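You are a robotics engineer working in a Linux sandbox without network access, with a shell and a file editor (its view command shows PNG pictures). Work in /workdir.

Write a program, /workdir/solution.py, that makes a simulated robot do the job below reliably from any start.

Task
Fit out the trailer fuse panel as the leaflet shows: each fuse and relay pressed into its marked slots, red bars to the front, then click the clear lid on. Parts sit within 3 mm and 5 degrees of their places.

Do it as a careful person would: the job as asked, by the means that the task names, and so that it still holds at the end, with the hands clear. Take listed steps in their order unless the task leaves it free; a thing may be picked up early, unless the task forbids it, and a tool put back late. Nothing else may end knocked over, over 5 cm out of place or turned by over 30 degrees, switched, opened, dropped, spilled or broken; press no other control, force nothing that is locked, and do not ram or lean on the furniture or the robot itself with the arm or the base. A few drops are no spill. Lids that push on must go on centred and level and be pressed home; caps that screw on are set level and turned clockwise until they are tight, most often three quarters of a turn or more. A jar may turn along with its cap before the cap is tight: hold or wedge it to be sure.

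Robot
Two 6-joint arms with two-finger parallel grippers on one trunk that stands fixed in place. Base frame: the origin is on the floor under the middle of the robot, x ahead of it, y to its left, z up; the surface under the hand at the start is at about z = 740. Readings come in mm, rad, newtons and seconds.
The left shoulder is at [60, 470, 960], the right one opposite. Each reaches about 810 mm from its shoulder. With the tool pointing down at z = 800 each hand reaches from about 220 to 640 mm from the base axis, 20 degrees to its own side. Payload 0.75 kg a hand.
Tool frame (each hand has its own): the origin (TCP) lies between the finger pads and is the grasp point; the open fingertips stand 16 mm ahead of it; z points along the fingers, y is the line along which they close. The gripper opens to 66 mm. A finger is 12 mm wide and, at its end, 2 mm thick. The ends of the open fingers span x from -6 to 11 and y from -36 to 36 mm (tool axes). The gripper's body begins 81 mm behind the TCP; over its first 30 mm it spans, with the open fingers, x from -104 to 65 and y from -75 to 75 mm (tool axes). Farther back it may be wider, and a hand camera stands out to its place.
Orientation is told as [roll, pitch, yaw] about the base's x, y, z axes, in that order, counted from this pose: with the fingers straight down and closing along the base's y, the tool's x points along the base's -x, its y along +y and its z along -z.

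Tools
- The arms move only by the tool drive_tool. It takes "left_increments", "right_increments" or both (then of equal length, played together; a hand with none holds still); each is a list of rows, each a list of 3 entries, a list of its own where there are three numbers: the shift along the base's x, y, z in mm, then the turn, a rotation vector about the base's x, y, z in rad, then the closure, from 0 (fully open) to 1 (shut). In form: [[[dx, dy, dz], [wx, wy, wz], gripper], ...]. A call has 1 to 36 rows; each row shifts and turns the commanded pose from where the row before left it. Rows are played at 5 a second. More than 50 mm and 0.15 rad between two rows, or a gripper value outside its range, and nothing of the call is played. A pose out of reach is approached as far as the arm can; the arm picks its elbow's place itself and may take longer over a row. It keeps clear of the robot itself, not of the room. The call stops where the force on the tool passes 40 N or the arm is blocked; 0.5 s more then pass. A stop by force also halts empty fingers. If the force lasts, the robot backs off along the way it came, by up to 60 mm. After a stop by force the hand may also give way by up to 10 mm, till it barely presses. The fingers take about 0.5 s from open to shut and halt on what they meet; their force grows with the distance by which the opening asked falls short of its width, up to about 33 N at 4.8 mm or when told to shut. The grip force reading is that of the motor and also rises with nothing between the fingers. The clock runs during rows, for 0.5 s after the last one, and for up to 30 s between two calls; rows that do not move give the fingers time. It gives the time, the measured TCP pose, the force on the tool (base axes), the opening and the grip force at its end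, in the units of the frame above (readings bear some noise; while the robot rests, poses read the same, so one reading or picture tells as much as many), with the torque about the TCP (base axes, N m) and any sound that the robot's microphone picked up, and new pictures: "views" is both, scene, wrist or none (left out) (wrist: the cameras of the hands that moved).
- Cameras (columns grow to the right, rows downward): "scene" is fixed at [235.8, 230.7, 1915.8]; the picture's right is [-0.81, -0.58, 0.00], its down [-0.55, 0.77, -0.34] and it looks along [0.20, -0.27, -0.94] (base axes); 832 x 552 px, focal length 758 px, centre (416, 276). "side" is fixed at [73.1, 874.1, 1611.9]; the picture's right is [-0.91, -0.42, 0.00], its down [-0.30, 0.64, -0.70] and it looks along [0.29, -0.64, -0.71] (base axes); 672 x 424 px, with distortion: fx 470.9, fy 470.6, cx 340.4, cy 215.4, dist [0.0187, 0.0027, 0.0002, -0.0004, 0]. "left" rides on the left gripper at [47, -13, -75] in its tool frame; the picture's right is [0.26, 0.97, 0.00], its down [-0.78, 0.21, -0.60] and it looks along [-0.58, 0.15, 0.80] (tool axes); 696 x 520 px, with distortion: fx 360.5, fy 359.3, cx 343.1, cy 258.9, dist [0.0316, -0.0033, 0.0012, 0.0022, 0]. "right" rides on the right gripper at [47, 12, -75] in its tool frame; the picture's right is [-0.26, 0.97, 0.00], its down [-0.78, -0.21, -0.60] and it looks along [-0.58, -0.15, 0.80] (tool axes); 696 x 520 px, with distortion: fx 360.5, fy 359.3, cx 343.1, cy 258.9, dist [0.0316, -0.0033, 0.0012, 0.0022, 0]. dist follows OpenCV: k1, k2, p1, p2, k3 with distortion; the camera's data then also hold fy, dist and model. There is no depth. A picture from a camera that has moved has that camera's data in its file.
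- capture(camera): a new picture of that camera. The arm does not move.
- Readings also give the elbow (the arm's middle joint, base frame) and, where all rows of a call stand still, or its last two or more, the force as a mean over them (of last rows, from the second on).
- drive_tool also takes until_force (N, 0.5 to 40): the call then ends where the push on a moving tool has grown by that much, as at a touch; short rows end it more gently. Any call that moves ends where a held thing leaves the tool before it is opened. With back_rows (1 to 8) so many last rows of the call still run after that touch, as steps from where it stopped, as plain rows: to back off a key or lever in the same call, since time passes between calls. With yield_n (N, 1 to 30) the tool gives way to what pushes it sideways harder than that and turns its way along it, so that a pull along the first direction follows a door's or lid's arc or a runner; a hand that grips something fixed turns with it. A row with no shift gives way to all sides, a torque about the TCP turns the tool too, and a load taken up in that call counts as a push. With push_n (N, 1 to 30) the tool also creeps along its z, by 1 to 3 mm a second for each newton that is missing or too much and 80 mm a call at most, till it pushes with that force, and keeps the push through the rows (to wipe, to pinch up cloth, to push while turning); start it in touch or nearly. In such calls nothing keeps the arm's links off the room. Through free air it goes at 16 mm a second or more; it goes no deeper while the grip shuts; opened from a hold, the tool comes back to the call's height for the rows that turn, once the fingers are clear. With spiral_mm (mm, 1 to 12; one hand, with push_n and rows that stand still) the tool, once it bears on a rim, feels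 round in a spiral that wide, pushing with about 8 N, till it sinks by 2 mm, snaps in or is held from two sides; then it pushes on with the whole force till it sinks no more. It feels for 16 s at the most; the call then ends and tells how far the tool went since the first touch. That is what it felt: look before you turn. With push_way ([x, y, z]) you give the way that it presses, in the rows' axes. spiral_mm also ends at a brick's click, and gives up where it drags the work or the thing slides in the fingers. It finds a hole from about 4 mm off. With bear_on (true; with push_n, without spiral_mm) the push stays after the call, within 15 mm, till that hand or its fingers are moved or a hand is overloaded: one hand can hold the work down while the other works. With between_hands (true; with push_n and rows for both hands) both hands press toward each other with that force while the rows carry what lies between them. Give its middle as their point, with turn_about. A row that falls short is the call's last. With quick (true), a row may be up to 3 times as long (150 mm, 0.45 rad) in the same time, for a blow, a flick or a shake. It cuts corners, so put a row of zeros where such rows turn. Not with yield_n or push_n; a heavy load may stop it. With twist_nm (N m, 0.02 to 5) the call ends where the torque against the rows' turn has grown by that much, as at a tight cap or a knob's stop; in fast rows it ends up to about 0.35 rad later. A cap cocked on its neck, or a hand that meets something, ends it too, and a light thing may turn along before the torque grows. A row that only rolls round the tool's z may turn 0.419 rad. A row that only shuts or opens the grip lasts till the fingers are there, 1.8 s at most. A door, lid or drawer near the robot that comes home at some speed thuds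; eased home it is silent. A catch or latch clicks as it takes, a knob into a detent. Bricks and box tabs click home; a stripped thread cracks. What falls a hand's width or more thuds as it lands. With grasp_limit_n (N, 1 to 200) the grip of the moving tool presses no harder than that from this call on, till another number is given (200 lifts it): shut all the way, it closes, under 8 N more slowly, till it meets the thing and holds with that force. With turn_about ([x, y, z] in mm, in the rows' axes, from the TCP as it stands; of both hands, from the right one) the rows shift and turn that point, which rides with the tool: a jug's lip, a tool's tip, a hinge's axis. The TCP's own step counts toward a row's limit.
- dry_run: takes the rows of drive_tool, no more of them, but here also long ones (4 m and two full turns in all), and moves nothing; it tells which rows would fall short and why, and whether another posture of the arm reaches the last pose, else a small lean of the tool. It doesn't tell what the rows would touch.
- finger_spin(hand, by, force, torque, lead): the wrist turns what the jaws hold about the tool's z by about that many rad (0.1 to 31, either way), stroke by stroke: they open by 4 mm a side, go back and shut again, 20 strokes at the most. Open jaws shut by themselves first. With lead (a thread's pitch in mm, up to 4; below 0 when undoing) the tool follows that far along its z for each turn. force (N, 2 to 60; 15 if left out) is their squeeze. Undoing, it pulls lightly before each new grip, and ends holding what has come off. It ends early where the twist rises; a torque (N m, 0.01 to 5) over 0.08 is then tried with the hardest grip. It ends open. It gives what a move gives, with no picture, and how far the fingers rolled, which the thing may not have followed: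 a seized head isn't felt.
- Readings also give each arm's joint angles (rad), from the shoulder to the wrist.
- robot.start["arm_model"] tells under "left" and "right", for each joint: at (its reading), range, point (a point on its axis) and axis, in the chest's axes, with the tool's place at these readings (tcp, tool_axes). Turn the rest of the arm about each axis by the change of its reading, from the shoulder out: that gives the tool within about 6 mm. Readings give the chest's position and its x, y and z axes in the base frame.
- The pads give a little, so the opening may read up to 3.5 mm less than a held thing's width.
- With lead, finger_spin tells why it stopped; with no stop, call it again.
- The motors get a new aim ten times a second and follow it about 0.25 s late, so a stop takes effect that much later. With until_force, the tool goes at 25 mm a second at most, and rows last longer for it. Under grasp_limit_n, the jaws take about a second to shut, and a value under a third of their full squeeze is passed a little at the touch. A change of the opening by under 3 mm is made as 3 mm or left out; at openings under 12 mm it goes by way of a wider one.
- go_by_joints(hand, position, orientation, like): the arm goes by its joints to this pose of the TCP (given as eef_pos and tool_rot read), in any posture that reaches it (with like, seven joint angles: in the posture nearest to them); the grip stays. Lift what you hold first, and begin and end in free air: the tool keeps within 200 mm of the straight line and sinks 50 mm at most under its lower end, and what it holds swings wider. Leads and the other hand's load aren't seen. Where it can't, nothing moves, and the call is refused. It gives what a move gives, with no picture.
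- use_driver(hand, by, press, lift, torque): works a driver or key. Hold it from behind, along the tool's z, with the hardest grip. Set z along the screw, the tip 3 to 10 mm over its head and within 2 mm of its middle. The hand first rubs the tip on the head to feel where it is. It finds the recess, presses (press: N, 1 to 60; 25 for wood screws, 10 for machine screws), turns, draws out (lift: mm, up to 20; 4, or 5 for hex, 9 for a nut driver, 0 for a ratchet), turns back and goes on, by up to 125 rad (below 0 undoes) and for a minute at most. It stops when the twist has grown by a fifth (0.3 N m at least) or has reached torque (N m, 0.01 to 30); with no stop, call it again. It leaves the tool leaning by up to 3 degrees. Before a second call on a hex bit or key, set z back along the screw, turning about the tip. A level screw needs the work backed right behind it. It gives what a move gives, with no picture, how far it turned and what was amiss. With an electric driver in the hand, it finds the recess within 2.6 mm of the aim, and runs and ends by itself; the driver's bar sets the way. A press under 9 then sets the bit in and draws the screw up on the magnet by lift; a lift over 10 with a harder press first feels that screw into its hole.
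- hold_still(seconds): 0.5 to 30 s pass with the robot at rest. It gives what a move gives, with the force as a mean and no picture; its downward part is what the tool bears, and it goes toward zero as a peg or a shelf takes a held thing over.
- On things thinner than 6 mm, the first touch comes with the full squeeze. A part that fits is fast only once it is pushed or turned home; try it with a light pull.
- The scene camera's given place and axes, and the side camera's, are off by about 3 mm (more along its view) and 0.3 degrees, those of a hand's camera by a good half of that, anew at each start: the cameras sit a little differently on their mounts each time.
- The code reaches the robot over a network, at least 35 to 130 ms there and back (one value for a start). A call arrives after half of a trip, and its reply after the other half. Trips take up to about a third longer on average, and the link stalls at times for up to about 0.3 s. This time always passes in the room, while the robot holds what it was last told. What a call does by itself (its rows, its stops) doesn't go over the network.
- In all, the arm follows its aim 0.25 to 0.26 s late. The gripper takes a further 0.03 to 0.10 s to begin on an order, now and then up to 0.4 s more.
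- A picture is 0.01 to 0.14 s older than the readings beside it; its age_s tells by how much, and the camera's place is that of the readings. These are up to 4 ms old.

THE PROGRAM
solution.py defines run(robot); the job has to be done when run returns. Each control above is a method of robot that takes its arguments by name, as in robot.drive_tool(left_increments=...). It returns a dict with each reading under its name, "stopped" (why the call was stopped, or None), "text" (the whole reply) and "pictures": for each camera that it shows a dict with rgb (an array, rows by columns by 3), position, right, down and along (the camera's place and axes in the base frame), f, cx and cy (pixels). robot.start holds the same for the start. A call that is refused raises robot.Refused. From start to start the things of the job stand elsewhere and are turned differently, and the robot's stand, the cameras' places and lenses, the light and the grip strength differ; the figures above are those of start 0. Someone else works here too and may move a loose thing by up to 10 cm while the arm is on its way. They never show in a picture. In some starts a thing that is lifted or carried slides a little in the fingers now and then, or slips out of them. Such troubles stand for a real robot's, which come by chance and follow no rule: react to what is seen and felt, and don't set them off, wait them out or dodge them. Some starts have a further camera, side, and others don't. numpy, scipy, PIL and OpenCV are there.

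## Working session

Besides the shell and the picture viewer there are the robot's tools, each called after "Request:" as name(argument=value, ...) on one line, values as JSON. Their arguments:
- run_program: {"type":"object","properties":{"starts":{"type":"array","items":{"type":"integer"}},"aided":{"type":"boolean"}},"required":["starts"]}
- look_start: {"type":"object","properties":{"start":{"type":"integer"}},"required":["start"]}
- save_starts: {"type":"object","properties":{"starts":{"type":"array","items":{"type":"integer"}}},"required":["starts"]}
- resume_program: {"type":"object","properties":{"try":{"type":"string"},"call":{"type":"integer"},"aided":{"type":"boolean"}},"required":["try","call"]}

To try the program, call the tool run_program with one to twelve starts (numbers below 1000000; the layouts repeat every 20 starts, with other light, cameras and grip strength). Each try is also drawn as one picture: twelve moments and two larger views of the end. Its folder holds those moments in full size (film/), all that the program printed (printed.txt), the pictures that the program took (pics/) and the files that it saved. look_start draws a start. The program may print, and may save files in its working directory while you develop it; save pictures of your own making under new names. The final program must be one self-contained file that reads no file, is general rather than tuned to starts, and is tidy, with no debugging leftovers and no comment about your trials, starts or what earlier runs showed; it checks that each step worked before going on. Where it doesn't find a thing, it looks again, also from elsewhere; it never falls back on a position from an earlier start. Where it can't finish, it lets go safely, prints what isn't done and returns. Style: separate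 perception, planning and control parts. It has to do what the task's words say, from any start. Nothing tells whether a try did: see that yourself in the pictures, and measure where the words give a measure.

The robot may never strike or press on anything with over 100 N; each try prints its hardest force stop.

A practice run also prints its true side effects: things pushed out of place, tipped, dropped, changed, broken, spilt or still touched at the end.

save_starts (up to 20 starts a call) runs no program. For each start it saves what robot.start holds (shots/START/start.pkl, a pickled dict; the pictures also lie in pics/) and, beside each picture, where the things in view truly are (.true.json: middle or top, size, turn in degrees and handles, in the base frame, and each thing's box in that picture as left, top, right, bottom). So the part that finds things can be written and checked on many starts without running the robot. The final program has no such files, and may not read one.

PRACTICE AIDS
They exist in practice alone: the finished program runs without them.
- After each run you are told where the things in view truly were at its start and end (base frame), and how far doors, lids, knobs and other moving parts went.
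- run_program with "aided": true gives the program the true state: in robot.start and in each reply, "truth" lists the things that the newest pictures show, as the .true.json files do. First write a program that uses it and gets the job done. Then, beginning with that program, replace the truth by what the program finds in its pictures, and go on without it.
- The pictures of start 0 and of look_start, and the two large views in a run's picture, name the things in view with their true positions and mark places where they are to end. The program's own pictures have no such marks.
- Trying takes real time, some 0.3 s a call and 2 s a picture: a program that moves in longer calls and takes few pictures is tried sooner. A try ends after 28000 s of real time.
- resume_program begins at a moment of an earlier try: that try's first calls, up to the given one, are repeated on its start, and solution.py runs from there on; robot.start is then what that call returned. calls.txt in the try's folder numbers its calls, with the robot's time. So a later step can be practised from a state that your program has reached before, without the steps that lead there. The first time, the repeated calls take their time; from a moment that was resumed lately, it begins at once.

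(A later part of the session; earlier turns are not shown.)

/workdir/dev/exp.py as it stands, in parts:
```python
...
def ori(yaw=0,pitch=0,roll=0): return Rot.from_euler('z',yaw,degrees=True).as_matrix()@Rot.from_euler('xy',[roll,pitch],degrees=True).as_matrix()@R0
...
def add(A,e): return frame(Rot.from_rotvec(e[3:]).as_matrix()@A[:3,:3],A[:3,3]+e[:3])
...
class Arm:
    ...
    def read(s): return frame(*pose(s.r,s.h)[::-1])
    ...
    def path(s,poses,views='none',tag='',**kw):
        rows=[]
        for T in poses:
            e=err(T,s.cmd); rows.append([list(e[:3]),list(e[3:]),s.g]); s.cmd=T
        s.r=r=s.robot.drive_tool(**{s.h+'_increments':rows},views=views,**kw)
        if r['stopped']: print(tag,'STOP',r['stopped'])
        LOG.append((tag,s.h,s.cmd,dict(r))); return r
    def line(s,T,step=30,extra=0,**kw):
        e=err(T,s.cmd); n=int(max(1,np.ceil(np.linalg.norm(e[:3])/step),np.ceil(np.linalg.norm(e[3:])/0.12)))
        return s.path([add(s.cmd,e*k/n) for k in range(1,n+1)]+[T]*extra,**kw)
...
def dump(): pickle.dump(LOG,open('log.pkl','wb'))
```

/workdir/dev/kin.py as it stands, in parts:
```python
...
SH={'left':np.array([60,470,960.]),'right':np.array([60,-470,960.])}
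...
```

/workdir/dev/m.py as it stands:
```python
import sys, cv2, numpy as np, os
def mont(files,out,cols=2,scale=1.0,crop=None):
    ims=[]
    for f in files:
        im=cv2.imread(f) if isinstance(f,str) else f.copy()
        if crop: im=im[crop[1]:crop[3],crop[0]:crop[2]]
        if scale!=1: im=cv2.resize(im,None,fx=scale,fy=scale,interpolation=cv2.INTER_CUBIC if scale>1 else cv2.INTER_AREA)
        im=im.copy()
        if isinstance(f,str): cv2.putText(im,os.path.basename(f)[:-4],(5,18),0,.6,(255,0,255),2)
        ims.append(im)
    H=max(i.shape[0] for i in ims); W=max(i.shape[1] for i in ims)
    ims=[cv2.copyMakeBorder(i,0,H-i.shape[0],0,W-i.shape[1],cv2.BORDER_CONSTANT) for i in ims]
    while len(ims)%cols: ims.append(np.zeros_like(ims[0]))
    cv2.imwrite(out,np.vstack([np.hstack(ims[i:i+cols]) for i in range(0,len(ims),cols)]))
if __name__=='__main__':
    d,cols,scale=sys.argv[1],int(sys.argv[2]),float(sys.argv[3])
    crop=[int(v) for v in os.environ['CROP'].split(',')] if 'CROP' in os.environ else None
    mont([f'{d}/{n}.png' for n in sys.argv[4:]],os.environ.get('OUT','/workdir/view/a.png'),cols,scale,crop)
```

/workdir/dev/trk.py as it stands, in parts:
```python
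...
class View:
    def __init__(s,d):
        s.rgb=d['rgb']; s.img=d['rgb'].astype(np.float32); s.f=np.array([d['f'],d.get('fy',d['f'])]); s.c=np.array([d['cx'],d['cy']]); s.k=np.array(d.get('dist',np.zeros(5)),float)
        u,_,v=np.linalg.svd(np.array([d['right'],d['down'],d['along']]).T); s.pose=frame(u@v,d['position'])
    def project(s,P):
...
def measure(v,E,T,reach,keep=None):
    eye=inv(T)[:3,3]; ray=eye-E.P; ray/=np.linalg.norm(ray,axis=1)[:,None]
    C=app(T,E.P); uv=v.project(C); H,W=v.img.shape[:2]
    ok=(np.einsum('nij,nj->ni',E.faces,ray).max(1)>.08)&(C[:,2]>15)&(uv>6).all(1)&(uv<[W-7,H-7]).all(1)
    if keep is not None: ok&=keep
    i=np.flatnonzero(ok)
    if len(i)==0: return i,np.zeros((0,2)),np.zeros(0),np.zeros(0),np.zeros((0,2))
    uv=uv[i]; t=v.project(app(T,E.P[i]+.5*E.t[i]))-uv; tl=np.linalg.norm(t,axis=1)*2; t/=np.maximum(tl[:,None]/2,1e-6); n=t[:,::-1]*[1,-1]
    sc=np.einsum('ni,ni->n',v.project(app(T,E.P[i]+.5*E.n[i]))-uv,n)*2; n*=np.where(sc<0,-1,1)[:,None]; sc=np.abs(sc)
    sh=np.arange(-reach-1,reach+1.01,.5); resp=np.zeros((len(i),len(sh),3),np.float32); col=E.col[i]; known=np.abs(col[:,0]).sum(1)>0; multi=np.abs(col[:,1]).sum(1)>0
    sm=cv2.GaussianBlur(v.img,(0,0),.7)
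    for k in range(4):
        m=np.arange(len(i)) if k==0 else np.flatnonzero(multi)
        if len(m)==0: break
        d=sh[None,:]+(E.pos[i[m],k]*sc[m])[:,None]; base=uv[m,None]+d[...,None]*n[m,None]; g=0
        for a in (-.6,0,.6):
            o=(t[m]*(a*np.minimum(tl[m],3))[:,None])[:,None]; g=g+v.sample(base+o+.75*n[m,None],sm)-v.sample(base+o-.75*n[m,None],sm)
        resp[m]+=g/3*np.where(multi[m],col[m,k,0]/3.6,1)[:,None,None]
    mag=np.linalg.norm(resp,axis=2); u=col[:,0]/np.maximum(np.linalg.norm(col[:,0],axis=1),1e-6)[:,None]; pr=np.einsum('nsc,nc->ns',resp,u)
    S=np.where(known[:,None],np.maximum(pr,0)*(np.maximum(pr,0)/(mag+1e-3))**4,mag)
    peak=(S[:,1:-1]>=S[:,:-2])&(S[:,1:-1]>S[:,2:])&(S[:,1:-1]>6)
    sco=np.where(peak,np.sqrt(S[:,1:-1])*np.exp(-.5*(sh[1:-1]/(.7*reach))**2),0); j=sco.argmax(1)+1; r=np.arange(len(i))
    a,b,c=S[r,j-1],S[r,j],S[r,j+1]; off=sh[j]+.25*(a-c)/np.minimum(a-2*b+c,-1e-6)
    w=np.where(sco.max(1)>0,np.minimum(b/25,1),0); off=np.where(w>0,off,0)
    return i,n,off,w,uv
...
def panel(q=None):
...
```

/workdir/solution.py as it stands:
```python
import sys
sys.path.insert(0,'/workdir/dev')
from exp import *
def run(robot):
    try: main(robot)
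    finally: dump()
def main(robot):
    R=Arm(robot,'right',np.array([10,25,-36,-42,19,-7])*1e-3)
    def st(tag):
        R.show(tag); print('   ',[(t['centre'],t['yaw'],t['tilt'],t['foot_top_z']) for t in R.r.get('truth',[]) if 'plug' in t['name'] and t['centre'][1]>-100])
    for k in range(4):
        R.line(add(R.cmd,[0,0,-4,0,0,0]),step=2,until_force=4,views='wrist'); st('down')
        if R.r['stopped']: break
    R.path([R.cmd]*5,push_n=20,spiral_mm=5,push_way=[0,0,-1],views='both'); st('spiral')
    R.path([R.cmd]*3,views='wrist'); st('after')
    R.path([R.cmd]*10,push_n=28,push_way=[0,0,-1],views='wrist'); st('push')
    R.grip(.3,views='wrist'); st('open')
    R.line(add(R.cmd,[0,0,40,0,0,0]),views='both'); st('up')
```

View /workdir/view/a.png

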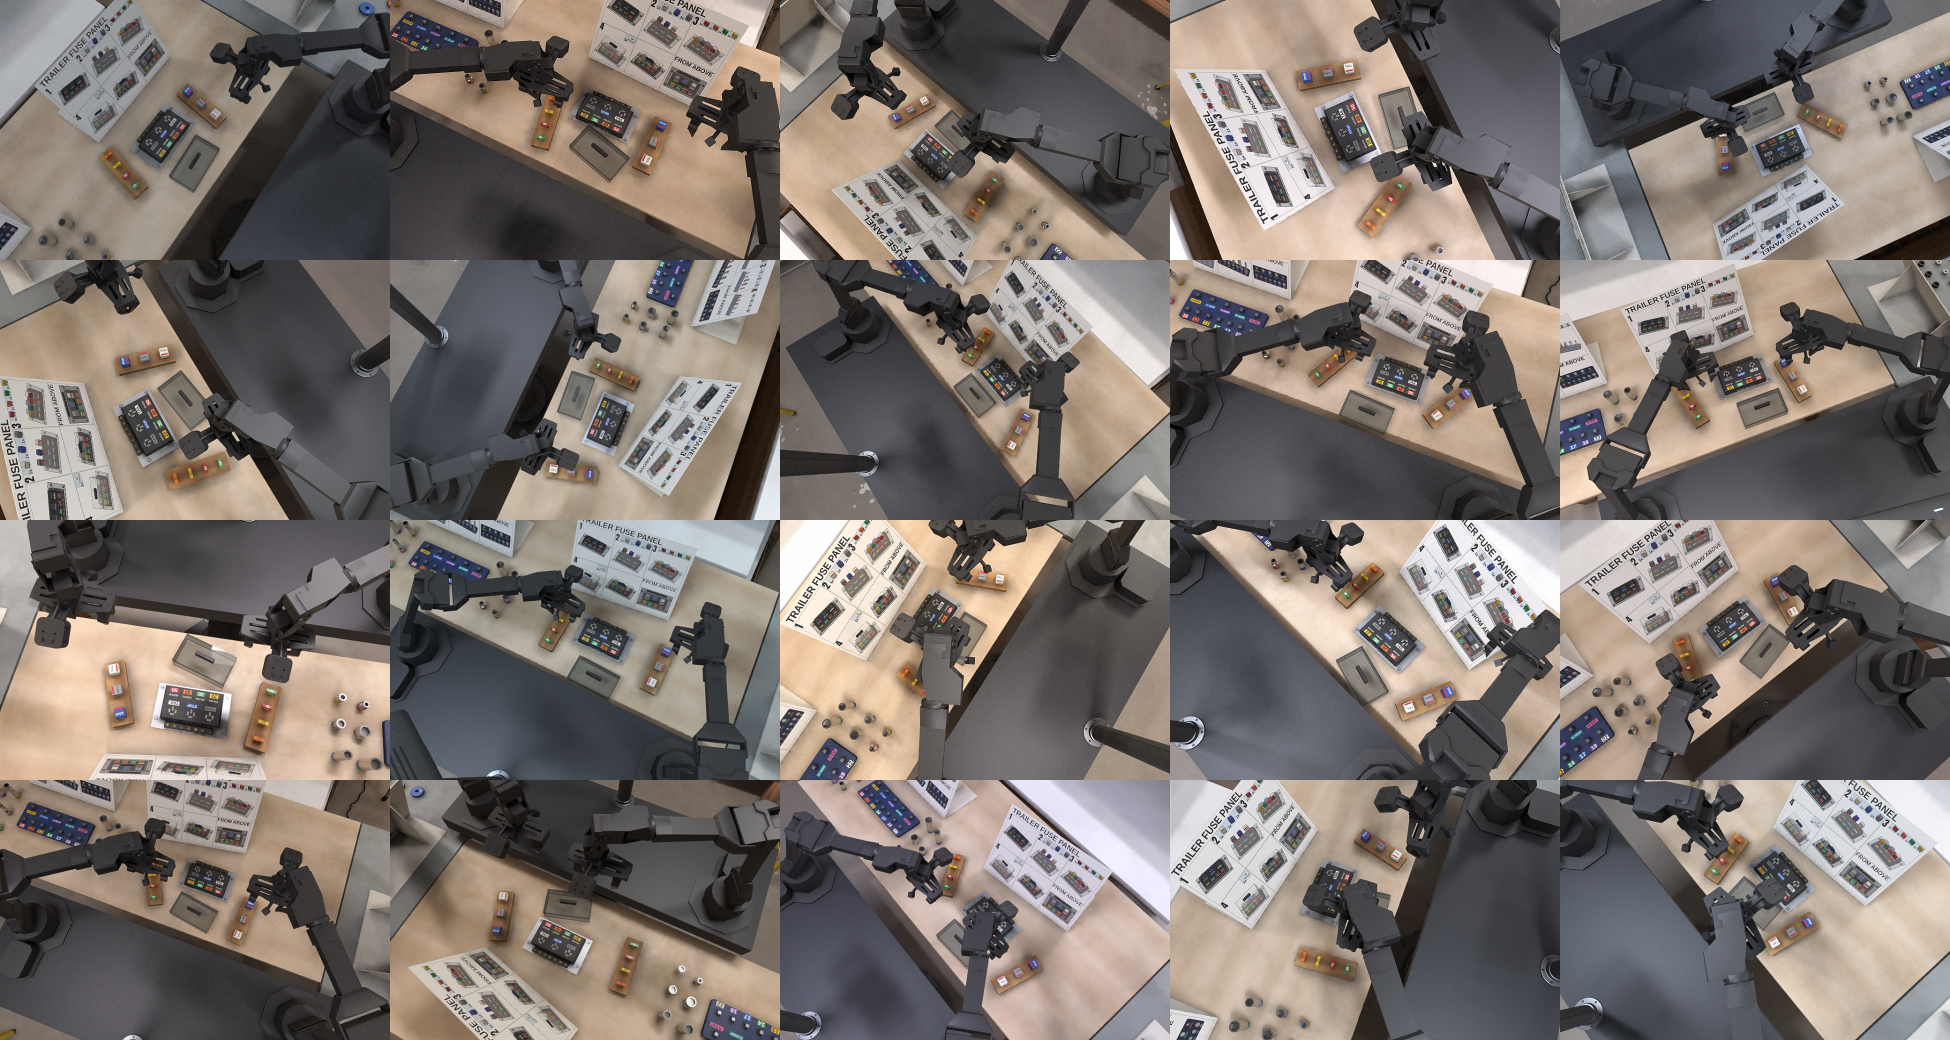

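```bash
mkdir -p /workdir/src; cd /workdir; cat > src/a_geometry.py <<'EOF'
"""Fits the relays, the fuses and the lid to the trailer fuse panel.

Lengths are in mm and angles in rad. A pose is a 4 x 4 matrix, in the base frame unless its name says otherwise.
"""
import itertools
from dataclasses import dataclass, field

import cv2
import numpy as np
from scipy.spatial import ConvexHull
from scipy.spatial.transform import Rotation

# ======================================================================================================================
# Geometry
# ======================================================================================================================
X, Y, Z = np.eye(3)
DEG = np.pi / 180


def frame(rotation=None, position=(0, 0, 0)):
    pose = np.eye(4)
    if rotation is not None:
        pose[:3, :3] = rotation
    pose[:3, 3] = position
    return pose


def shift(x=0.0, y=0.0, z=0.0):
    return frame(position=(x, y, z))


def turn(axis, angle):
    return frame(Rotation.from_rotvec(np.multiply(axis, angle)).as_matrix())


def invert(pose):
    return frame(pose[:3, :3].T, -pose[:3, :3].T @ pose[:3, 3])


def place(pose, points):
    return np.asarray(points, float) @ pose[:3, :3].T + pose[:3, 3]


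def from_vector(vector):
    return frame(Rotation.from_rotvec(vector[3:]).as_matrix(), vector[:3])


def to_vector(pose):
    return np.r_[pose[:3, 3], Rotation.from_matrix(pose[:3, :3]).as_rotvec()]


def difference(goal, start):
    """Shift and turn, in base axes, that lead from start to goal."""
    return np.r_[goal[:3, 3] - start[:3, 3], Rotation.from_matrix(goal[:3, :3] @ start[:3, :3].T).as_rotvec()]


def advance(pose, step):
    return frame(Rotation.from_rotvec(step[3:]).as_matrix() @ pose[:3, :3], pose[:3, 3] + step[:3])


def raised(pose, height):
    return shift(z=height) @ pose


def yaw_of(pose):
    return np.arctan2(pose[1, 0], pose[0, 0])


def tilt_of(pose):
    return np.arccos(np.clip(pose[2, 2], -1, 1))


def length(vector):
    return float(np.linalg.norm(vector))


def unit(vectors):
    return vectors / np.maximum(np.linalg.norm(vectors, axis=-1, keepdims=True), 1e-9)


def box_corners(width, depth, bottom, top, bevel=0.0, at=(0, 0)):
    half = np.array([width, depth, top - bottom]) / 2
    signs = np.array(list(itertools.product((-1, 1), repeat=3)))
    insets = bevel * (1 - np.eye(3)) if bevel else np.zeros((1, 3))
    return np.vstack([signs * (half - inset) for inset in insets]) + [at[0], at[1], (bottom + top) / 2]


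class Solid:
    """A convex body. Marks are coloured rectangles (x, y, width, depth, colour) on its top."""

    def __init__(self, corners, colour=(0, 0, 0), marks=(), outlined=True):
        self.corners = np.asarray(corners, float)
        self.colour = np.array(colour, float)
        self.outlined = outlined
        top = self.corners[:, 2].max()
        loop = np.array([(-1, -1), (1, -1), (1, 1), (-1, 1)]) / 2
        self.marks = [(np.c_[loop * (w, d) + (x, y), np.full(4, top)], np.array(c, float)) for x, y, w, d, c in marks]
        planes = ConvexHull(self.corners).equations
        self.planes = planes[np.unique(planes.round(3) + 0.0, axis=0, return_index=True)[1]]
        self.on_plane = np.abs(self.corners @ self.planes[:, :3].T + self.planes[:, 3]).T < 1e-3

    def edges(self):
        """Ends, and normals of the two faces, of each edge."""
        for i, j in itertools.combinations(range(len(self.planes)), 2):
            ends = self.corners[self.on_plane[i] & self.on_plane[j]]
            if len(ends) == 2:
                yield ends[0], ends[1], self.planes[i, :3], self.planes[j, :3]

    def distance(self, points):
        """Distance of points from the body, negative inside; an underestimate off its edges."""
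        return (points @ self.planes[:, :3].T + self.planes[:, 3]).max(axis=-1)

    def hides(self, points, eye):
        """Whether the body lies between each point and the eye."""
        height = points @ self.planes[:, :3].T + self.planes[:, 3] + 0.05
        slope = (eye - points) @ self.planes[:, :3].T
        crossing = -height / np.where(np.abs(slope) < 1e-9, 1e-9, slope)
        enter = np.where(slope < 0, crossing, 0).max(axis=1)
        leave = np.where(slope >= 0, crossing, 1).min(axis=1)
        return np.maximum(enter, 0) < leave


class Shape:
    """Solids in one frame, with points along their edges for matching to pictures."""

    def __init__(self, solids, spacing=2.0):
        self.solids = solids
        rows = []

        def sample(start, end, faces, contrast):
            span = length(end - start) - 1.6
            count = int(round(span / spacing + 0.3))
            along = unit(end - start)
            for k in range(count):
                rows.append((start + along * (0.8 + (k + 0.5) * span / count), along, faces, contrast))

        for solid in solids:
            if solid.outlined:
                for start, end, *faces in solid.edges():
                    sample(start, end, faces, np.zeros(3))
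            for index, (loop, colour) in enumerate(solid.marks):
                around = [c for other, c in solid.marks[:index] if (other[0] <= loop[0]).all() and (other[2] >= loop[2]).all()]
                for k in range(4):
                    sample(loop[k - 1], loop[k], (Z, Z), unit(colour - (around[-1] if around else solid.colour)))
        self.points, self.along, self.faces, self.contrast = (np.array(column) for column in zip(*rows))

    def visible(self, eye):
        facing = np.einsum("nij,nj->ni", self.faces, unit(eye - self.points)).max(axis=1) > 0.06
        for solid in self.solids:
            facing &= ~solid.hides(self.points, eye)
        return facing


EOF
cat > src/b_things.py <<'EOF'
# ======================================================================================================================
# The things of the job
# ======================================================================================================================
# Their frames have x to the right, y to the back and z up. A part's origin is the middle of the face that it sits on.
TABLE_HEIGHT = 740.0
PANEL_HEIGHT = 30.0
BLOCK_HEIGHT = 20.0
TABLE_COLOUR, WOOD, STEEL = (205, 178, 155), (170, 125, 80), (150, 152, 160)
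BLACK, DARK, WHITE, BAR_RED = (15, 15, 15), (60, 60, 62), (215, 210, 200), (205, 55, 55)


def relay_shape(colour, q=None):
    q = {**dict(w=28, b=1.2, h=26, z=2.6, rw=28, rh=3, bx=23, by=5, y=-9.6), **(q or {})}
    return Shape([Solid(box_corners(q['rw'], q['rw'], 0, q['rh']), (40, 38, 38)),
                  Solid(box_corners(q['w'], q['w'], q['z'], q['h'], q['b']), colour, [(0, q['y'], q['bx'], q['by'], BAR_RED)])])


def fuse_shape(colour, q=None):
    q = {**dict(w=28, d=7.5, cw=29.2, cd=8.9, z=18, h=21.6, b=0), **(q or {})}
    return Shape([Solid(box_corners(q['w'], q['d'], 0, q['z']), colour), Solid(box_corners(q['cw'], q['cd'], q['z'], q['h'], q['b']), colour)], 1.5)


RELAYS = {"TAIL": (52, (220, 215, 212)), "STOP": (0, (58, 92, 180)), "TURN": (-52, (140, 140, 150))}
FUSES = {"50": (57, (214, 58, 58)), "40": (19, (234, 124, 52)), "30": (-19, (68, 168, 94)), "20": (-57, (232, 195, 52))}
RELAY_ROW, FUSE_ROW = 24.0, -21.0


def panel_shape():
    marks, slots = [], []
    for x, colour in RELAYS.values():
        marks.append((x, 1.7, 30, 11, colour))
        slots += [(x + dx, RELAY_ROW + dy, 3.9, 9.4) for dx, dy in ((-8.8, 0), (8.8, 0), (0, -7.2))]
        slots.append((x, RELAY_ROW + 8.85, 9.4, 3.9))
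    for x, colour in FUSES.values():
        marks.append((x, -35.35, 24, 12, colour))
        slots += [(x + dx, FUSE_ROW, 11.1, 3.9) for dx in (-6.6, 6.6)]
    for x, y, width, depth in slots:
        marks += [(x, y, width, depth, WHITE), (x, y, width - 2, depth - 2, BLACK)]
    return Shape([Solid(box_corners(200, 130, -30, -27, at=(0, 8)), STEEL, outlined=False),
                  Solid(box_corners(170, 98, -27, -10), DARK, outlined=False),
                  Solid(box_corners(159, 87, -10, 0), DARK, marks, outlined=False)], 2.5)


PANEL = panel_shape()


EOF
cat > src/c_vision.py <<'EOF'
# ======================================================================================================================
# Perception: matching shapes to pictures
# ======================================================================================================================
class View:
    """A picture, its camera's pose, and the pixels that the hand does not cover."""

    def __init__(self, picture, pose=None):
        self.rgb = np.asarray(picture["rgb"]).astype(np.float32)
        self.focal = np.array([picture["f"], picture.get("fy", picture["f"])], float)
        self.centre = np.array([picture["cx"], picture["cy"]], float)
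        self.lens = np.array(picture.get("dist", np.zeros(5)), float)
        if pose is None:
            axes = np.array([picture["right"], picture["down"], picture["along"]], float).T
            pose = frame(Rotation.from_matrix(axes).as_matrix(), picture["position"])
        self.pose = pose
        self.size = np.array(self.rgb.shape[1::-1])
        self.free = np.ones(self.rgb.shape[:2], np.uint8)
        smooth = cv2.GaussianBlur(self.rgb, (0, 0), 0.6)
        self.slopes = [cv2.Scharr(smooth, cv2.CV_32F, 1 - k, k, scale=1 / 32) for k in (0, 1)]

    def project(self, points):
        local = place(invert(self.pose), points)
        x, y = (local[..., k] / np.maximum(local[..., 2], 1.0) for k in (0, 1))
        k1, k2, p1, p2 = self.lens[:4]
        r2 = np.minimum(x * x + y * y, 4.0)
        gain = 1 + r2 * (k1 + r2 * k2)
        return np.stack([x * gain + 2 * p1 * x * y + p2 * (r2 + 2 * x * x),
                         y * gain + 2 * p2 * x * y + p1 * (r2 + 2 * y * y)], axis=-1) * self.focal + self.centre

    def on_level(self, pixel, height):
        """Where a pixel's ray meets a level plane."""
        matrix = np.array([[self.focal[0], 0, self.centre[0]], [0, self.focal[1], self.centre[1]], [0, 0, 1]])
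        ray = self.pose[:3, :3] @ np.r_[cv2.undistortPoints(np.array([[pixel]], float), matrix, self.lens)[0, 0], 1]
        return self.pose[:3, 3] + ray * (height - self.pose[2, 3]) / min(ray[2], -0.05)

    def scale_at(self, point):
        """Pixels per mm."""
        return self.focal[0] / max(place(invert(self.pose), point)[2], 30.0)

    def cover(self, corners, margin=5):
        """Leaves the outline of a convex body out of all matching."""
        outline = cv2.convexHull(self.project(corners).clip(-9000, 9000).astype(np.int32))
        cv2.fillConvexPoly(self.free, outline, 0)
        cv2.polylines(self.free, [outline], True, 0, 2 * margin)

    def shows(self, pixels):
        inside = ((pixels > 3) & (pixels < self.size - 4)).all(axis=-1)
        index = pixels.clip(0, self.size - 1).astype(int)
        return inside & (self.free[index[..., 1], index[..., 0]] > 0)


def sample(image, pixels):
    grid = pixels.reshape(len(pixels), -1, 2).astype(np.float32)
    return cv2.remap(image, grid, None, cv2.INTER_LINEAR, borderMode=cv2.BORDER_REPLICATE).reshape(*pixels.shape[:-1], -1)


def sketch(view, things, origin, size, zoom):
    """Paints (shape, pose) pairs, the first undermost, as the camera would see them. Gives RGB and coverage."""
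    canvas = np.zeros((2 * size[1], 2 * size[0], 4), np.uint8)

    def paint(points, colour):
        pixels = ((view.project(points) - origin + 0.5) * 2 * zoom - 0.5).clip(-9000, 9000)
        cv2.fillConvexPoly(canvas, cv2.convexHull((pixels * 16).astype(np.int32)), (*map(float, colour), 255), shift=4)

    for shape, pose in things:
        eye = place(invert(pose), view.pose[:3, 3])
        for solid in shape.solids:
            for plane, member in zip(solid.planes, solid.on_plane):
                if plane[:3] @ eye + plane[3] > 0:
                    paint(place(pose, solid.corners[member]), solid.colour * (0.72 + 0.28 * max(pose[2, :3] @ plane[:3], 0)))
            for loop, colour in solid.marks:
                if eye[2] > loop[0, 2]:
                    paint(place(pose, loop), colour)
    small = cv2.resize(canvas.astype(np.float32), tuple(size), interpolation=cv2.INTER_AREA)
    return small[..., :3], (small[..., 3] > 254).astype(np.float32)


def colour_features(rgb):
    red, green, blue = np.moveaxis(np.sqrt(rgb + 8) * 16, -1, 0)
    return np.dstack([red - green, (red + green) / 2 - blue, (red + green + blue) / 8]).astype(np.float32)


def correlate(image, free, template, mask):
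    """Normalised correlation over the pixels that both masks allow, lessened where these are few."""
    def slide(a, b):
        return cv2.matchTemplate(a, b, cv2.TM_CCORR)

    image = (image - image.mean(axis=(0, 1))) * free[..., None]
    template = (template - template[mask > 0].mean(axis=0)) * mask[..., None]
    count = np.maximum(slide(free, mask), 1)
    image_sum = np.dstack([slide(np.ascontiguousarray(image[..., k]), mask) for k in range(3)])
    template_sum = np.dstack([slide(free, np.ascontiguousarray(template[..., k])) for k in range(3)])
    product = slide(image, template) - (image_sum * template_sum).sum(axis=2) / count
    image_spread = slide((image ** 2).sum(axis=2), mask) - (image_sum ** 2).sum(axis=2) / count
    template_spread = slide(free, (template ** 2).sum(axis=2)) - (template_sum ** 2).sum(axis=2) / count
    floor = 20 * mask.sum()
    score = product / np.sqrt(np.maximum(image_spread, floor) * np.maximum(template_spread, floor))
    return score * np.minimum(count / (0.3 * mask.sum()), 1)


def search(view, things, poses, radius, detail):
    """Slides each pose over its level, up to radius, and gives the best (score, pose).

    things are (shape, offset from the pose); detail is the number of pixels per mm to match with.
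    """
    start = poses[0][:3, 3]
    scale = view.scale_at(start)
    zoom = 1 / max(1, round(scale / detail))
    corners = np.vstack([place(offset, solid.corners) for shape, offset in things for solid in shape.solids])
    reach = int(np.ceil(radius * scale * zoom)) + 1
    cell = round(1 / zoom)
    crop = view.size // cell
    image, free = (cv2.resize(a[:crop[1] * cell, :crop[0] * cell], tuple(crop), interpolation=cv2.INTER_AREA)
                   for a in (view.rgb, view.free.astype(np.float32)))
    pad = ((2 * reach,) * 2,) * 2
    image = np.pad(colour_features(image), (*pad, (0, 0)), mode="edge")
    free = np.pad((free > 0.99).astype(np.float32), pad)
    best = (0.0, poses[0])
    for pose in poses:
        pixels = view.project(place(pose, corners)) * zoom
        low = np.floor(pixels.min(axis=0)).clip(-reach, crop + reach).astype(int)
        high = np.ceil(pixels.max(axis=0)).clip(-reach, crop + reach).astype(int)
        if (high - low).min() < 5:
            continue
        template, mask = sketch(view, [(shape, pose @ offset) for shape, offset in things], low * cell, high - low, zoom)
        if mask.sum() < 20:
            continue
        window = np.s_[low[1] + reach:high[1] + 3 * reach, low[0] + reach:high[0] + 3 * reach]
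        scores = correlate(image[window], free[window], colour_features(template), mask)
        _, score, _, peak = cv2.minMaxLoc(scores)
        if score > best[0]:
            pivot = view.on_level((low + high) / 2 * cell, pose[2, 3])
            moved = view.on_level(((low + high) / 2 + peak - reach) * cell, pose[2, 3])
            best = (score, shift(*(moved - pivot)) @ pose)
    return best


@dataclass
class Match:
    pose: np.ndarray
    covariance: np.ndarray
    share: float  # of the edge points in view that lie on an edge of the picture
    count: int


def edge_evidence(view, shape, pose, reach, others):
    """Per edge point in view: how it moves across its edge with the pose, and offsets and strengths of edges near it."""
    eye = view.pose[:3, 3]
    points = place(pose, shape.points)
    seen = shape.visible(place(invert(pose), eye)) & view.shows(view.project(points))
    for other, other_pose in others:
        back = invert(other_pose)
        for solid in other.solids:
            seen &= ~solid.hides(place(back, points), place(back, eye))
    if seen.sum() < 6:
        return None
    local, contrast = shape.points[seen], shape.contrast[seen]
    pixels = view.project(points[seen])
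    along = unit(view.project(place(pose, local + 0.3 * shape.along[seen])) - pixels)
    across = along[:, ::-1] * (1, -1)
    steps = np.array([0.05] * 3 + [0.001] * 3)
    motion = np.stack([((view.project(place(pose @ from_vector(step), local)) - pixels) * across).sum(axis=1)
                       for step in np.diag(steps)], axis=1) / steps

    offsets = np.arange(-reach - 0.5, reach + 0.51, 0.5)
    grid = (pixels[:, None, None] + offsets[None, :, None, None] * across[:, None, None]
            + np.array([-1.5, 0, 1.5])[None, None, :, None] * along[:, None, None])
    slope_x, slope_y = (sample(slope, grid).mean(axis=2) for slope in view.slopes)
    step = slope_x * across[:, None, :1] + slope_y * across[:, None, 1:]
    magnitude = np.linalg.norm(step, axis=2) + 1e-6
    straightness = magnitude ** 2 / ((slope_x ** 2 + slope_y ** 2).sum(axis=2) + 1e-6)
    expected = np.einsum("nsc,nc->ns", step, contrast).clip(0)
    strength = np.where(contrast.any(axis=1)[:, None], expected, magnitude)
    before, middle, after = strength[:, :-2], strength[:, 1:-1], strength[:, 2:]
    purity = (straightness * (strength / magnitude) ** 2)[:, 1:-1]
    weight = ((middle >= before) & (middle > after) & (middle > 1.5)) * purity * middle / (middle + 6)
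    position = offsets[1:-1] + 0.25 * (before - after) / np.minimum(before - 2 * middle + after, -1e-6)
    strongest = np.argsort(-weight, axis=1)[:, :2 + int(reach // 3)]
    weight = np.take_along_axis(weight, strongest, axis=1)
    return motion, np.take_along_axis(position, strongest, axis=1).clip(-99, 99), weight, pixels


def align(view, shape, guess, spread, reach=8, others=(), start=None):
    """Fits a pose to the picture's edges; spread is the guess's standard deviation, in the shape's own axes."""
    prior = np.diag(1 / np.square(spread))
    pose = guess if start is None else start
    random = np.random.default_rng(0)
    for reach, starts in ((reach, 80), (min(reach, 4), 30), (2, 1)):
        evidence = edge_evidence(view, shape, pose, reach, others)
        if evidence is None:
            return Match(guess, np.linalg.inv(prior), 0.0, 0)
        motion, position, weight, _ = evidence
        departure = to_vector(invert(guess) @ pose)
        scatter = np.linalg.inv(prior + motion.T @ motion / len(motion) / (0.35 * reach) ** 2)
        steps = random.standard_normal((starts, 6)) @ np.linalg.cholesky(scatter).T
        steps[0] = 0
        trust = 4 / np.sqrt(len(motion))
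        for width in np.geomspace(max(0.3 * reach, 0.7), 0.6, 10):
            gaps = position - (steps @ motion.T)[..., None]
            fits = weight * np.exp(-0.5 * (gaps / width) ** 2)
            gap = np.take_along_axis(gaps, fits.argmax(axis=2)[..., None], axis=2)[..., 0]
            fit = fits.max(axis=2)
            pull = fit * trust / width ** 2
            information = (pull[:, None, :] * motion.T) @ motion + prior
            gradient = (pull * gap) @ motion - (departure + steps) @ prior
            steps = steps + np.linalg.solve(information, gradient[..., None])[..., 0]
        total = departure + steps
        best = np.argmax(fit.sum(axis=1) * trust - 0.5 * ((total @ prior) * total).sum(axis=1))
        pose = pose @ from_vector(steps[best])
    good = (np.abs(gap[best]) < 0.9) & (fit[best] > 0.12)
    return Match(pose, np.linalg.inv(information[best]), float(good.mean()), int(good.sum()))


EOF
cat > dev/build.py <<'EOF'
import glob,sys
src=''.join(open(f).read() for f in sorted(glob.glob('/workdir/src/*.py'))).rstrip()+'\n'
open('/workdir/dev/core.py','w').write(src)
if len(sys.argv)>1: open('/workdir/solution.py','w').write(src)
EOF
cat > dev/dbg.py <<'EOF'
import sys; sys.path.insert(0,'/workdir/dev')
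import json, pickle, glob, os, time
import cv2, numpy as np
import core
from core import *
from m import mont
np.set_printoptions(suppress=True,linewidth=200,precision=2)
def load(base):
    d=json.load(open(base+'.json')); d['rgb']=cv2.imread(base+'.png')[:,:,::-1].copy(); return d
def draw(v,items,s=2.,crop=None,gam=.7,text='',pad=25):
    im=((v.rgb[:,:,::-1]/255.)**gam*255); im[v.free==0]*=np.array([1,.8,.8]); im=im.astype(np.uint8); pts=[]
    for shape,pose in items:
        e=edge_evidence(v,shape,pose,2,())
        if e is None: continue
        _,pos,w,px=e; good=((np.abs(pos)<.9)&(w>.12)).any(1); pts.append((px,good))
    if crop=='auto' and pts:
        P=np.vstack([p for p,_ in pts]); c=(P.min(0)+P.max(0))/2; r=max(np.ptp(P,axis=0))/2+pad; o=c-r; s=s/(2*r); size=(int(round(2*r*s)),)*2
    else:
        if crop=='auto': s=s/im.shape[1]
        o=np.zeros(2); size=(int(im.shape[1]*s),int(im.shape[0]*s))
    im=cv2.warpAffine(im,np.array([[s,0,-o[0]*s],[0,s,-o[1]*s]]),size,flags=cv2.INTER_CUBIC)
    for px,good in pts:
        for p,g in zip(px,good): cv2.circle(im,tuple(np.round((p-o)*s*16).astype(int).tolist()),int(16*max(.7,min(1.6,s*.5))),(0,255,0) if g else (255,0,255),-1,cv2.LINE_AA,4)
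    cv2.putText(im,text,(4,16),0,.55,(0,0,0),3); cv2.putText(im,text,(4,16),0,.55,(0,255,255),1)
    return im
def show(ims,cols,f='a'): mont(ims,f'/workdir/view/{f}.png',cols)
EOF
cat > dev/t15.py <<'EOF'
from dbg import *
import kin
FINGER=np.array([(-6,0,16),(11,0,16),(-6,2,16),(11,2,16),(-26,0,-50),(26,0,-50),(-26,27,-45),(26,27,-45),(-26,0,-66),(26,0,-66),(-26,27,-66),(26,27,-66)],float)
ims=[]
for f,w in (('runs/003_start3/pics/005_right',66),('runs/003_start3/pics/063_left',66),('runs/007_start3/pics/048_right',28),('runs/009_start3/pics/057_right',46.5)):
    d=load(f); h=f.split('_')[-1]; st=pickle.load(open('shots/3/start.pkl','rb')); M=invert(frame(*kin.pose(st,h)[::-1]))@View(st['pictures'][h]).pose
    v=View(d); tool=v.pose@invert(M)
    for sg in (1,-1): v.cover(place(tool,(FINGER+[0,w/2,0])*[1,sg,1]))
    P=shift(450,-30,770)@turn(Z,-90*DEG); t=time.time()
    sc,p=search(v,[(PANEL,np.eye(4))],[P@turn(Z,a*DEG) for a in (-6,-3,0,3,6)],25,.7); t1=time.time()
    m=align(v,PANEL,p,[5,5,6,.05,.05,.04],12); print(sc,to_vector(invert(P)@p),to_vector(invert(P)@m.pose)*[1,1,1,57,57,57],m.share,m.count,np.sqrt(np.diag(m.covariance))*[1,1,1,57,57,57],t1-t,time.time()-t1)
    ims.append(draw(v,[(PANEL,m.pose)],1.35))
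show(ims,2)
EOF
python3 dev/build.py; python3 dev/t15.py
```

```text
0.7391144633293152 [ 1.3  -5.77  0.    0.    0.   -0.05] [-0.11 -6.58  2.32 -1.72  1.99 -1.25] 0.9976635514018691 427 [0.07 0.1  0.22 0.28 0.26 0.09] 0.13409209251403809 0.08189749717712402
0.8051738739013672 [-3.91  1.32  0.    0.    0.    0.05] [-4.56  1.33  0.91 -1.05 -0.43  2.94] 0.9760191846522782 407 [0.26 0.13 0.39 0.28 0.22 0.09] 0.08405852317810059 0.07075834274291992
0.663345992565155 [ 1.23 -6.03  0.    0.    0.   -0.05] [ 1.4  -5.85  0.93 -1.58  2.   -1.48] 0.9566929133858267 243 [0.07 0.06 0.13 0.27 0.12 0.08] 0.08710289001464844 0.04358553886413574
0.7015730738639832 [ 1.98 -3.73  0.    0.    0.   -0.05] [ 2.84 -3.89  0.97 -1.79  1.95 -1.76] 0.9623430962343096 230 [0.05 0.06 0.1  0.23 0.08 0.06] 0.1180410385131836 0.051131248474121094
```

View /workdir/view/a.png

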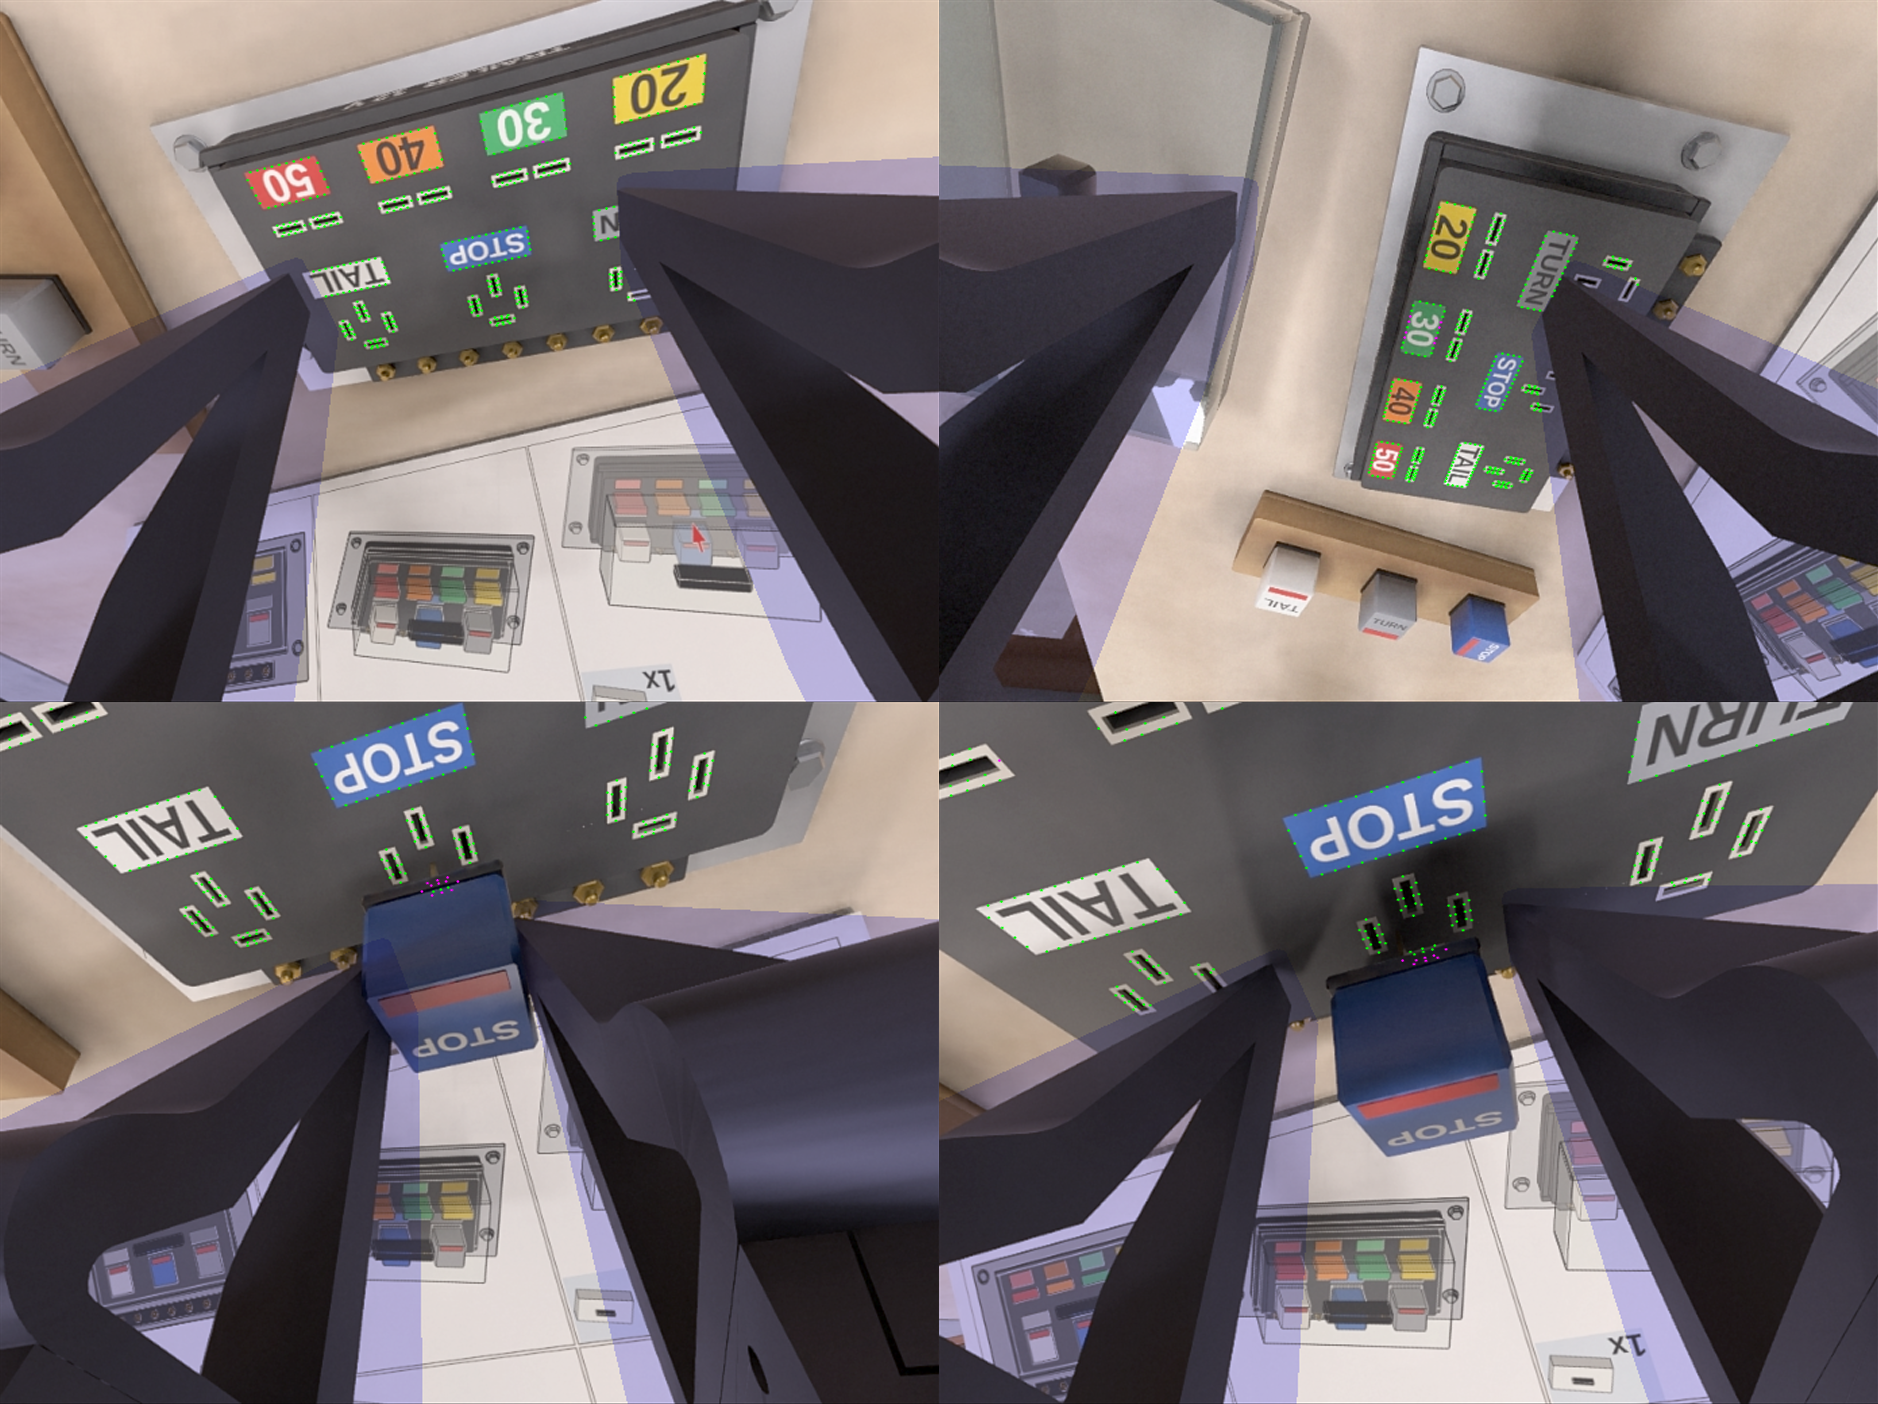

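```bash
cd /workdir; cat > src/d_kinematics.py <<'EOF'
# ======================================================================================================================
# Planning: kinematics
# ======================================================================================================================
ELBOW_OFFSET, UPPER_ARM, FOREARM, HAND_LENGTH = 59.55, 300.0, 300.0, 199.75
POINTING_DOWN = frame(np.diag([-1.0, 1.0, -1.0]))


def about_z(angle):
    c, s = np.cos(angle), np.sin(angle)
    return np.array([[c, -s, 0], [s, c, 0], [0, 0, 1.0]])


def about_y(angle):
    c, s = np.cos(angle), np.sin(angle)
    return np.array([[c, 0, s], [0, 1, 0], [-s, 0, c]])


def forward(shoulder, joints):
    """Tool pose and Jacobian for the joints waist, shoulder, elbow, roll, pitch and spin."""
    turret = about_z(joints[0])
    upper = turret @ about_y(joints[1])
    fore = upper @ about_y(joints[2])
    rolled = fore @ about_z(joints[3])
    tool = rolled @ about_y(joints[4]) @ about_z(joints[5])
    elbow = shoulder + upper @ (ELBOW_OFFSET, 0, UPPER_ARM)
    wrist = elbow + FOREARM * fore[:, 2]
    tip = wrist + HAND_LENGTH * tool[:, 2]
    axes = np.array([Z, turret[:, 1], turret[:, 1], fore[:, 2], rolled[:, 1], tool[:, 2]])
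    pivots = np.array([shoulder, shoulder, elbow, wrist, wrist, wrist])
    return frame(tool, tip), np.c_[np.cross(axes, tip - pivots), axes].T


def inverse(shoulder, pose):
    """Joints for a tool pose; a pose out of reach gives the stretched arm."""
    wrist = pose[:3, 3] - HAND_LENGTH * pose[:3, 2] - shoulder
    upper, kink = np.hypot(ELBOW_OFFSET, UPPER_ARM), np.arctan2(ELBOW_OFFSET, UPPER_ARM)
    bend = np.arccos(np.clip((wrist @ wrist - upper ** 2 - FOREARM ** 2) / (2 * upper * FOREARM), -1, 1))
    waist = np.arctan2(wrist[1], wrist[0])
    lift = (np.arctan2(np.hypot(*wrist[:2]), wrist[2]) - kink
            - np.arctan2(FOREARM * np.sin(bend), upper + FOREARM * np.cos(bend)))
    hand = (about_z(waist) @ about_y(lift + bend + kink)).T @ pose[:3, :3]
    return np.array([waist, lift, bend + kink, np.arctan2(hand[1, 2], hand[0, 2]),
                     np.arccos(np.clip(hand[2, 2], -1, 1)), np.arctan2(hand[2, 1], -hand[2, 0])])


def hand_pose(position, yaw, lean=0.0):
    """The tool pointing down, turned by yaw, and leaning back toward its camera by lean."""
    return shift(*position) @ turn(Z, yaw) @ turn(Y, -lean) @ POINTING_DOWN


EOF
python3 dev/build.py
cat > solution.py <<'EOF'
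import sys
sys.path.insert(0,'/workdir/dev')
from exp import *
import core
def run(robot):
    try: main(robot)
    finally: dump()
def main(robot):
    import pickle
    A={h:Arm(robot,h) for h in ('left','right')}
    pan={3:(450,-30),16:(400,20),14:(500,-180)}
    st=pickle.load(open('/workdir/dev/panels.pkl','rb'))
    k=min(range(20),key=lambda s:np.abs(pickle.load(open(f'/workdir/shots/{s}/start.pkl','rb'))['left_eef_pos']-np.array(robot.start['left_eef_pos'])).sum())
    P=np.r_[st[k][0],770]; print(k,P)
    park={'left':frame(ori(-30,0),[300,400,1000]),'right':frame(ori(30,0),[300,-400,1000])}
    for h in A: A[h].line(park[h])
    rng=np.random.default_rng(0)
    for h,sg in (('left',-1),('right',1)):
        a=A[h]; V=[]
        while len(V)<12:
            yaw=rng.uniform(-110,110); lean=rng.uniform(0,35); d=rng.uniform(60,130)
            T=core.hand_pose([0,0,0],yaw*core.DEG,lean*core.DEG); ray=T[:3,:3]@[-.3,0,1]
            T[:3,3]=P+np.r_[rng.uniform(-20,20,2),0]-ray/-ray[2]*d*[.6,.6,1]
            q=core.inverse(SH[h],T)
            if q[1]<1.12 and q[2]>.5 and q[4]>.35 and abs(q[5])<2.8 and abs(q[3])<1.5: V.append((yaw,T))
        V.sort(key=lambda v:v[0])
        a.line(add(V[0][1],[0,0,60,0,0,0]))
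        for y,T in V: a.line(T,views='wrist',tag='view',extra=2)
        a.line(add(T,[0,0,60,0,0,0])); a.line(park[h])
EOF
```

```text
(no output)
```

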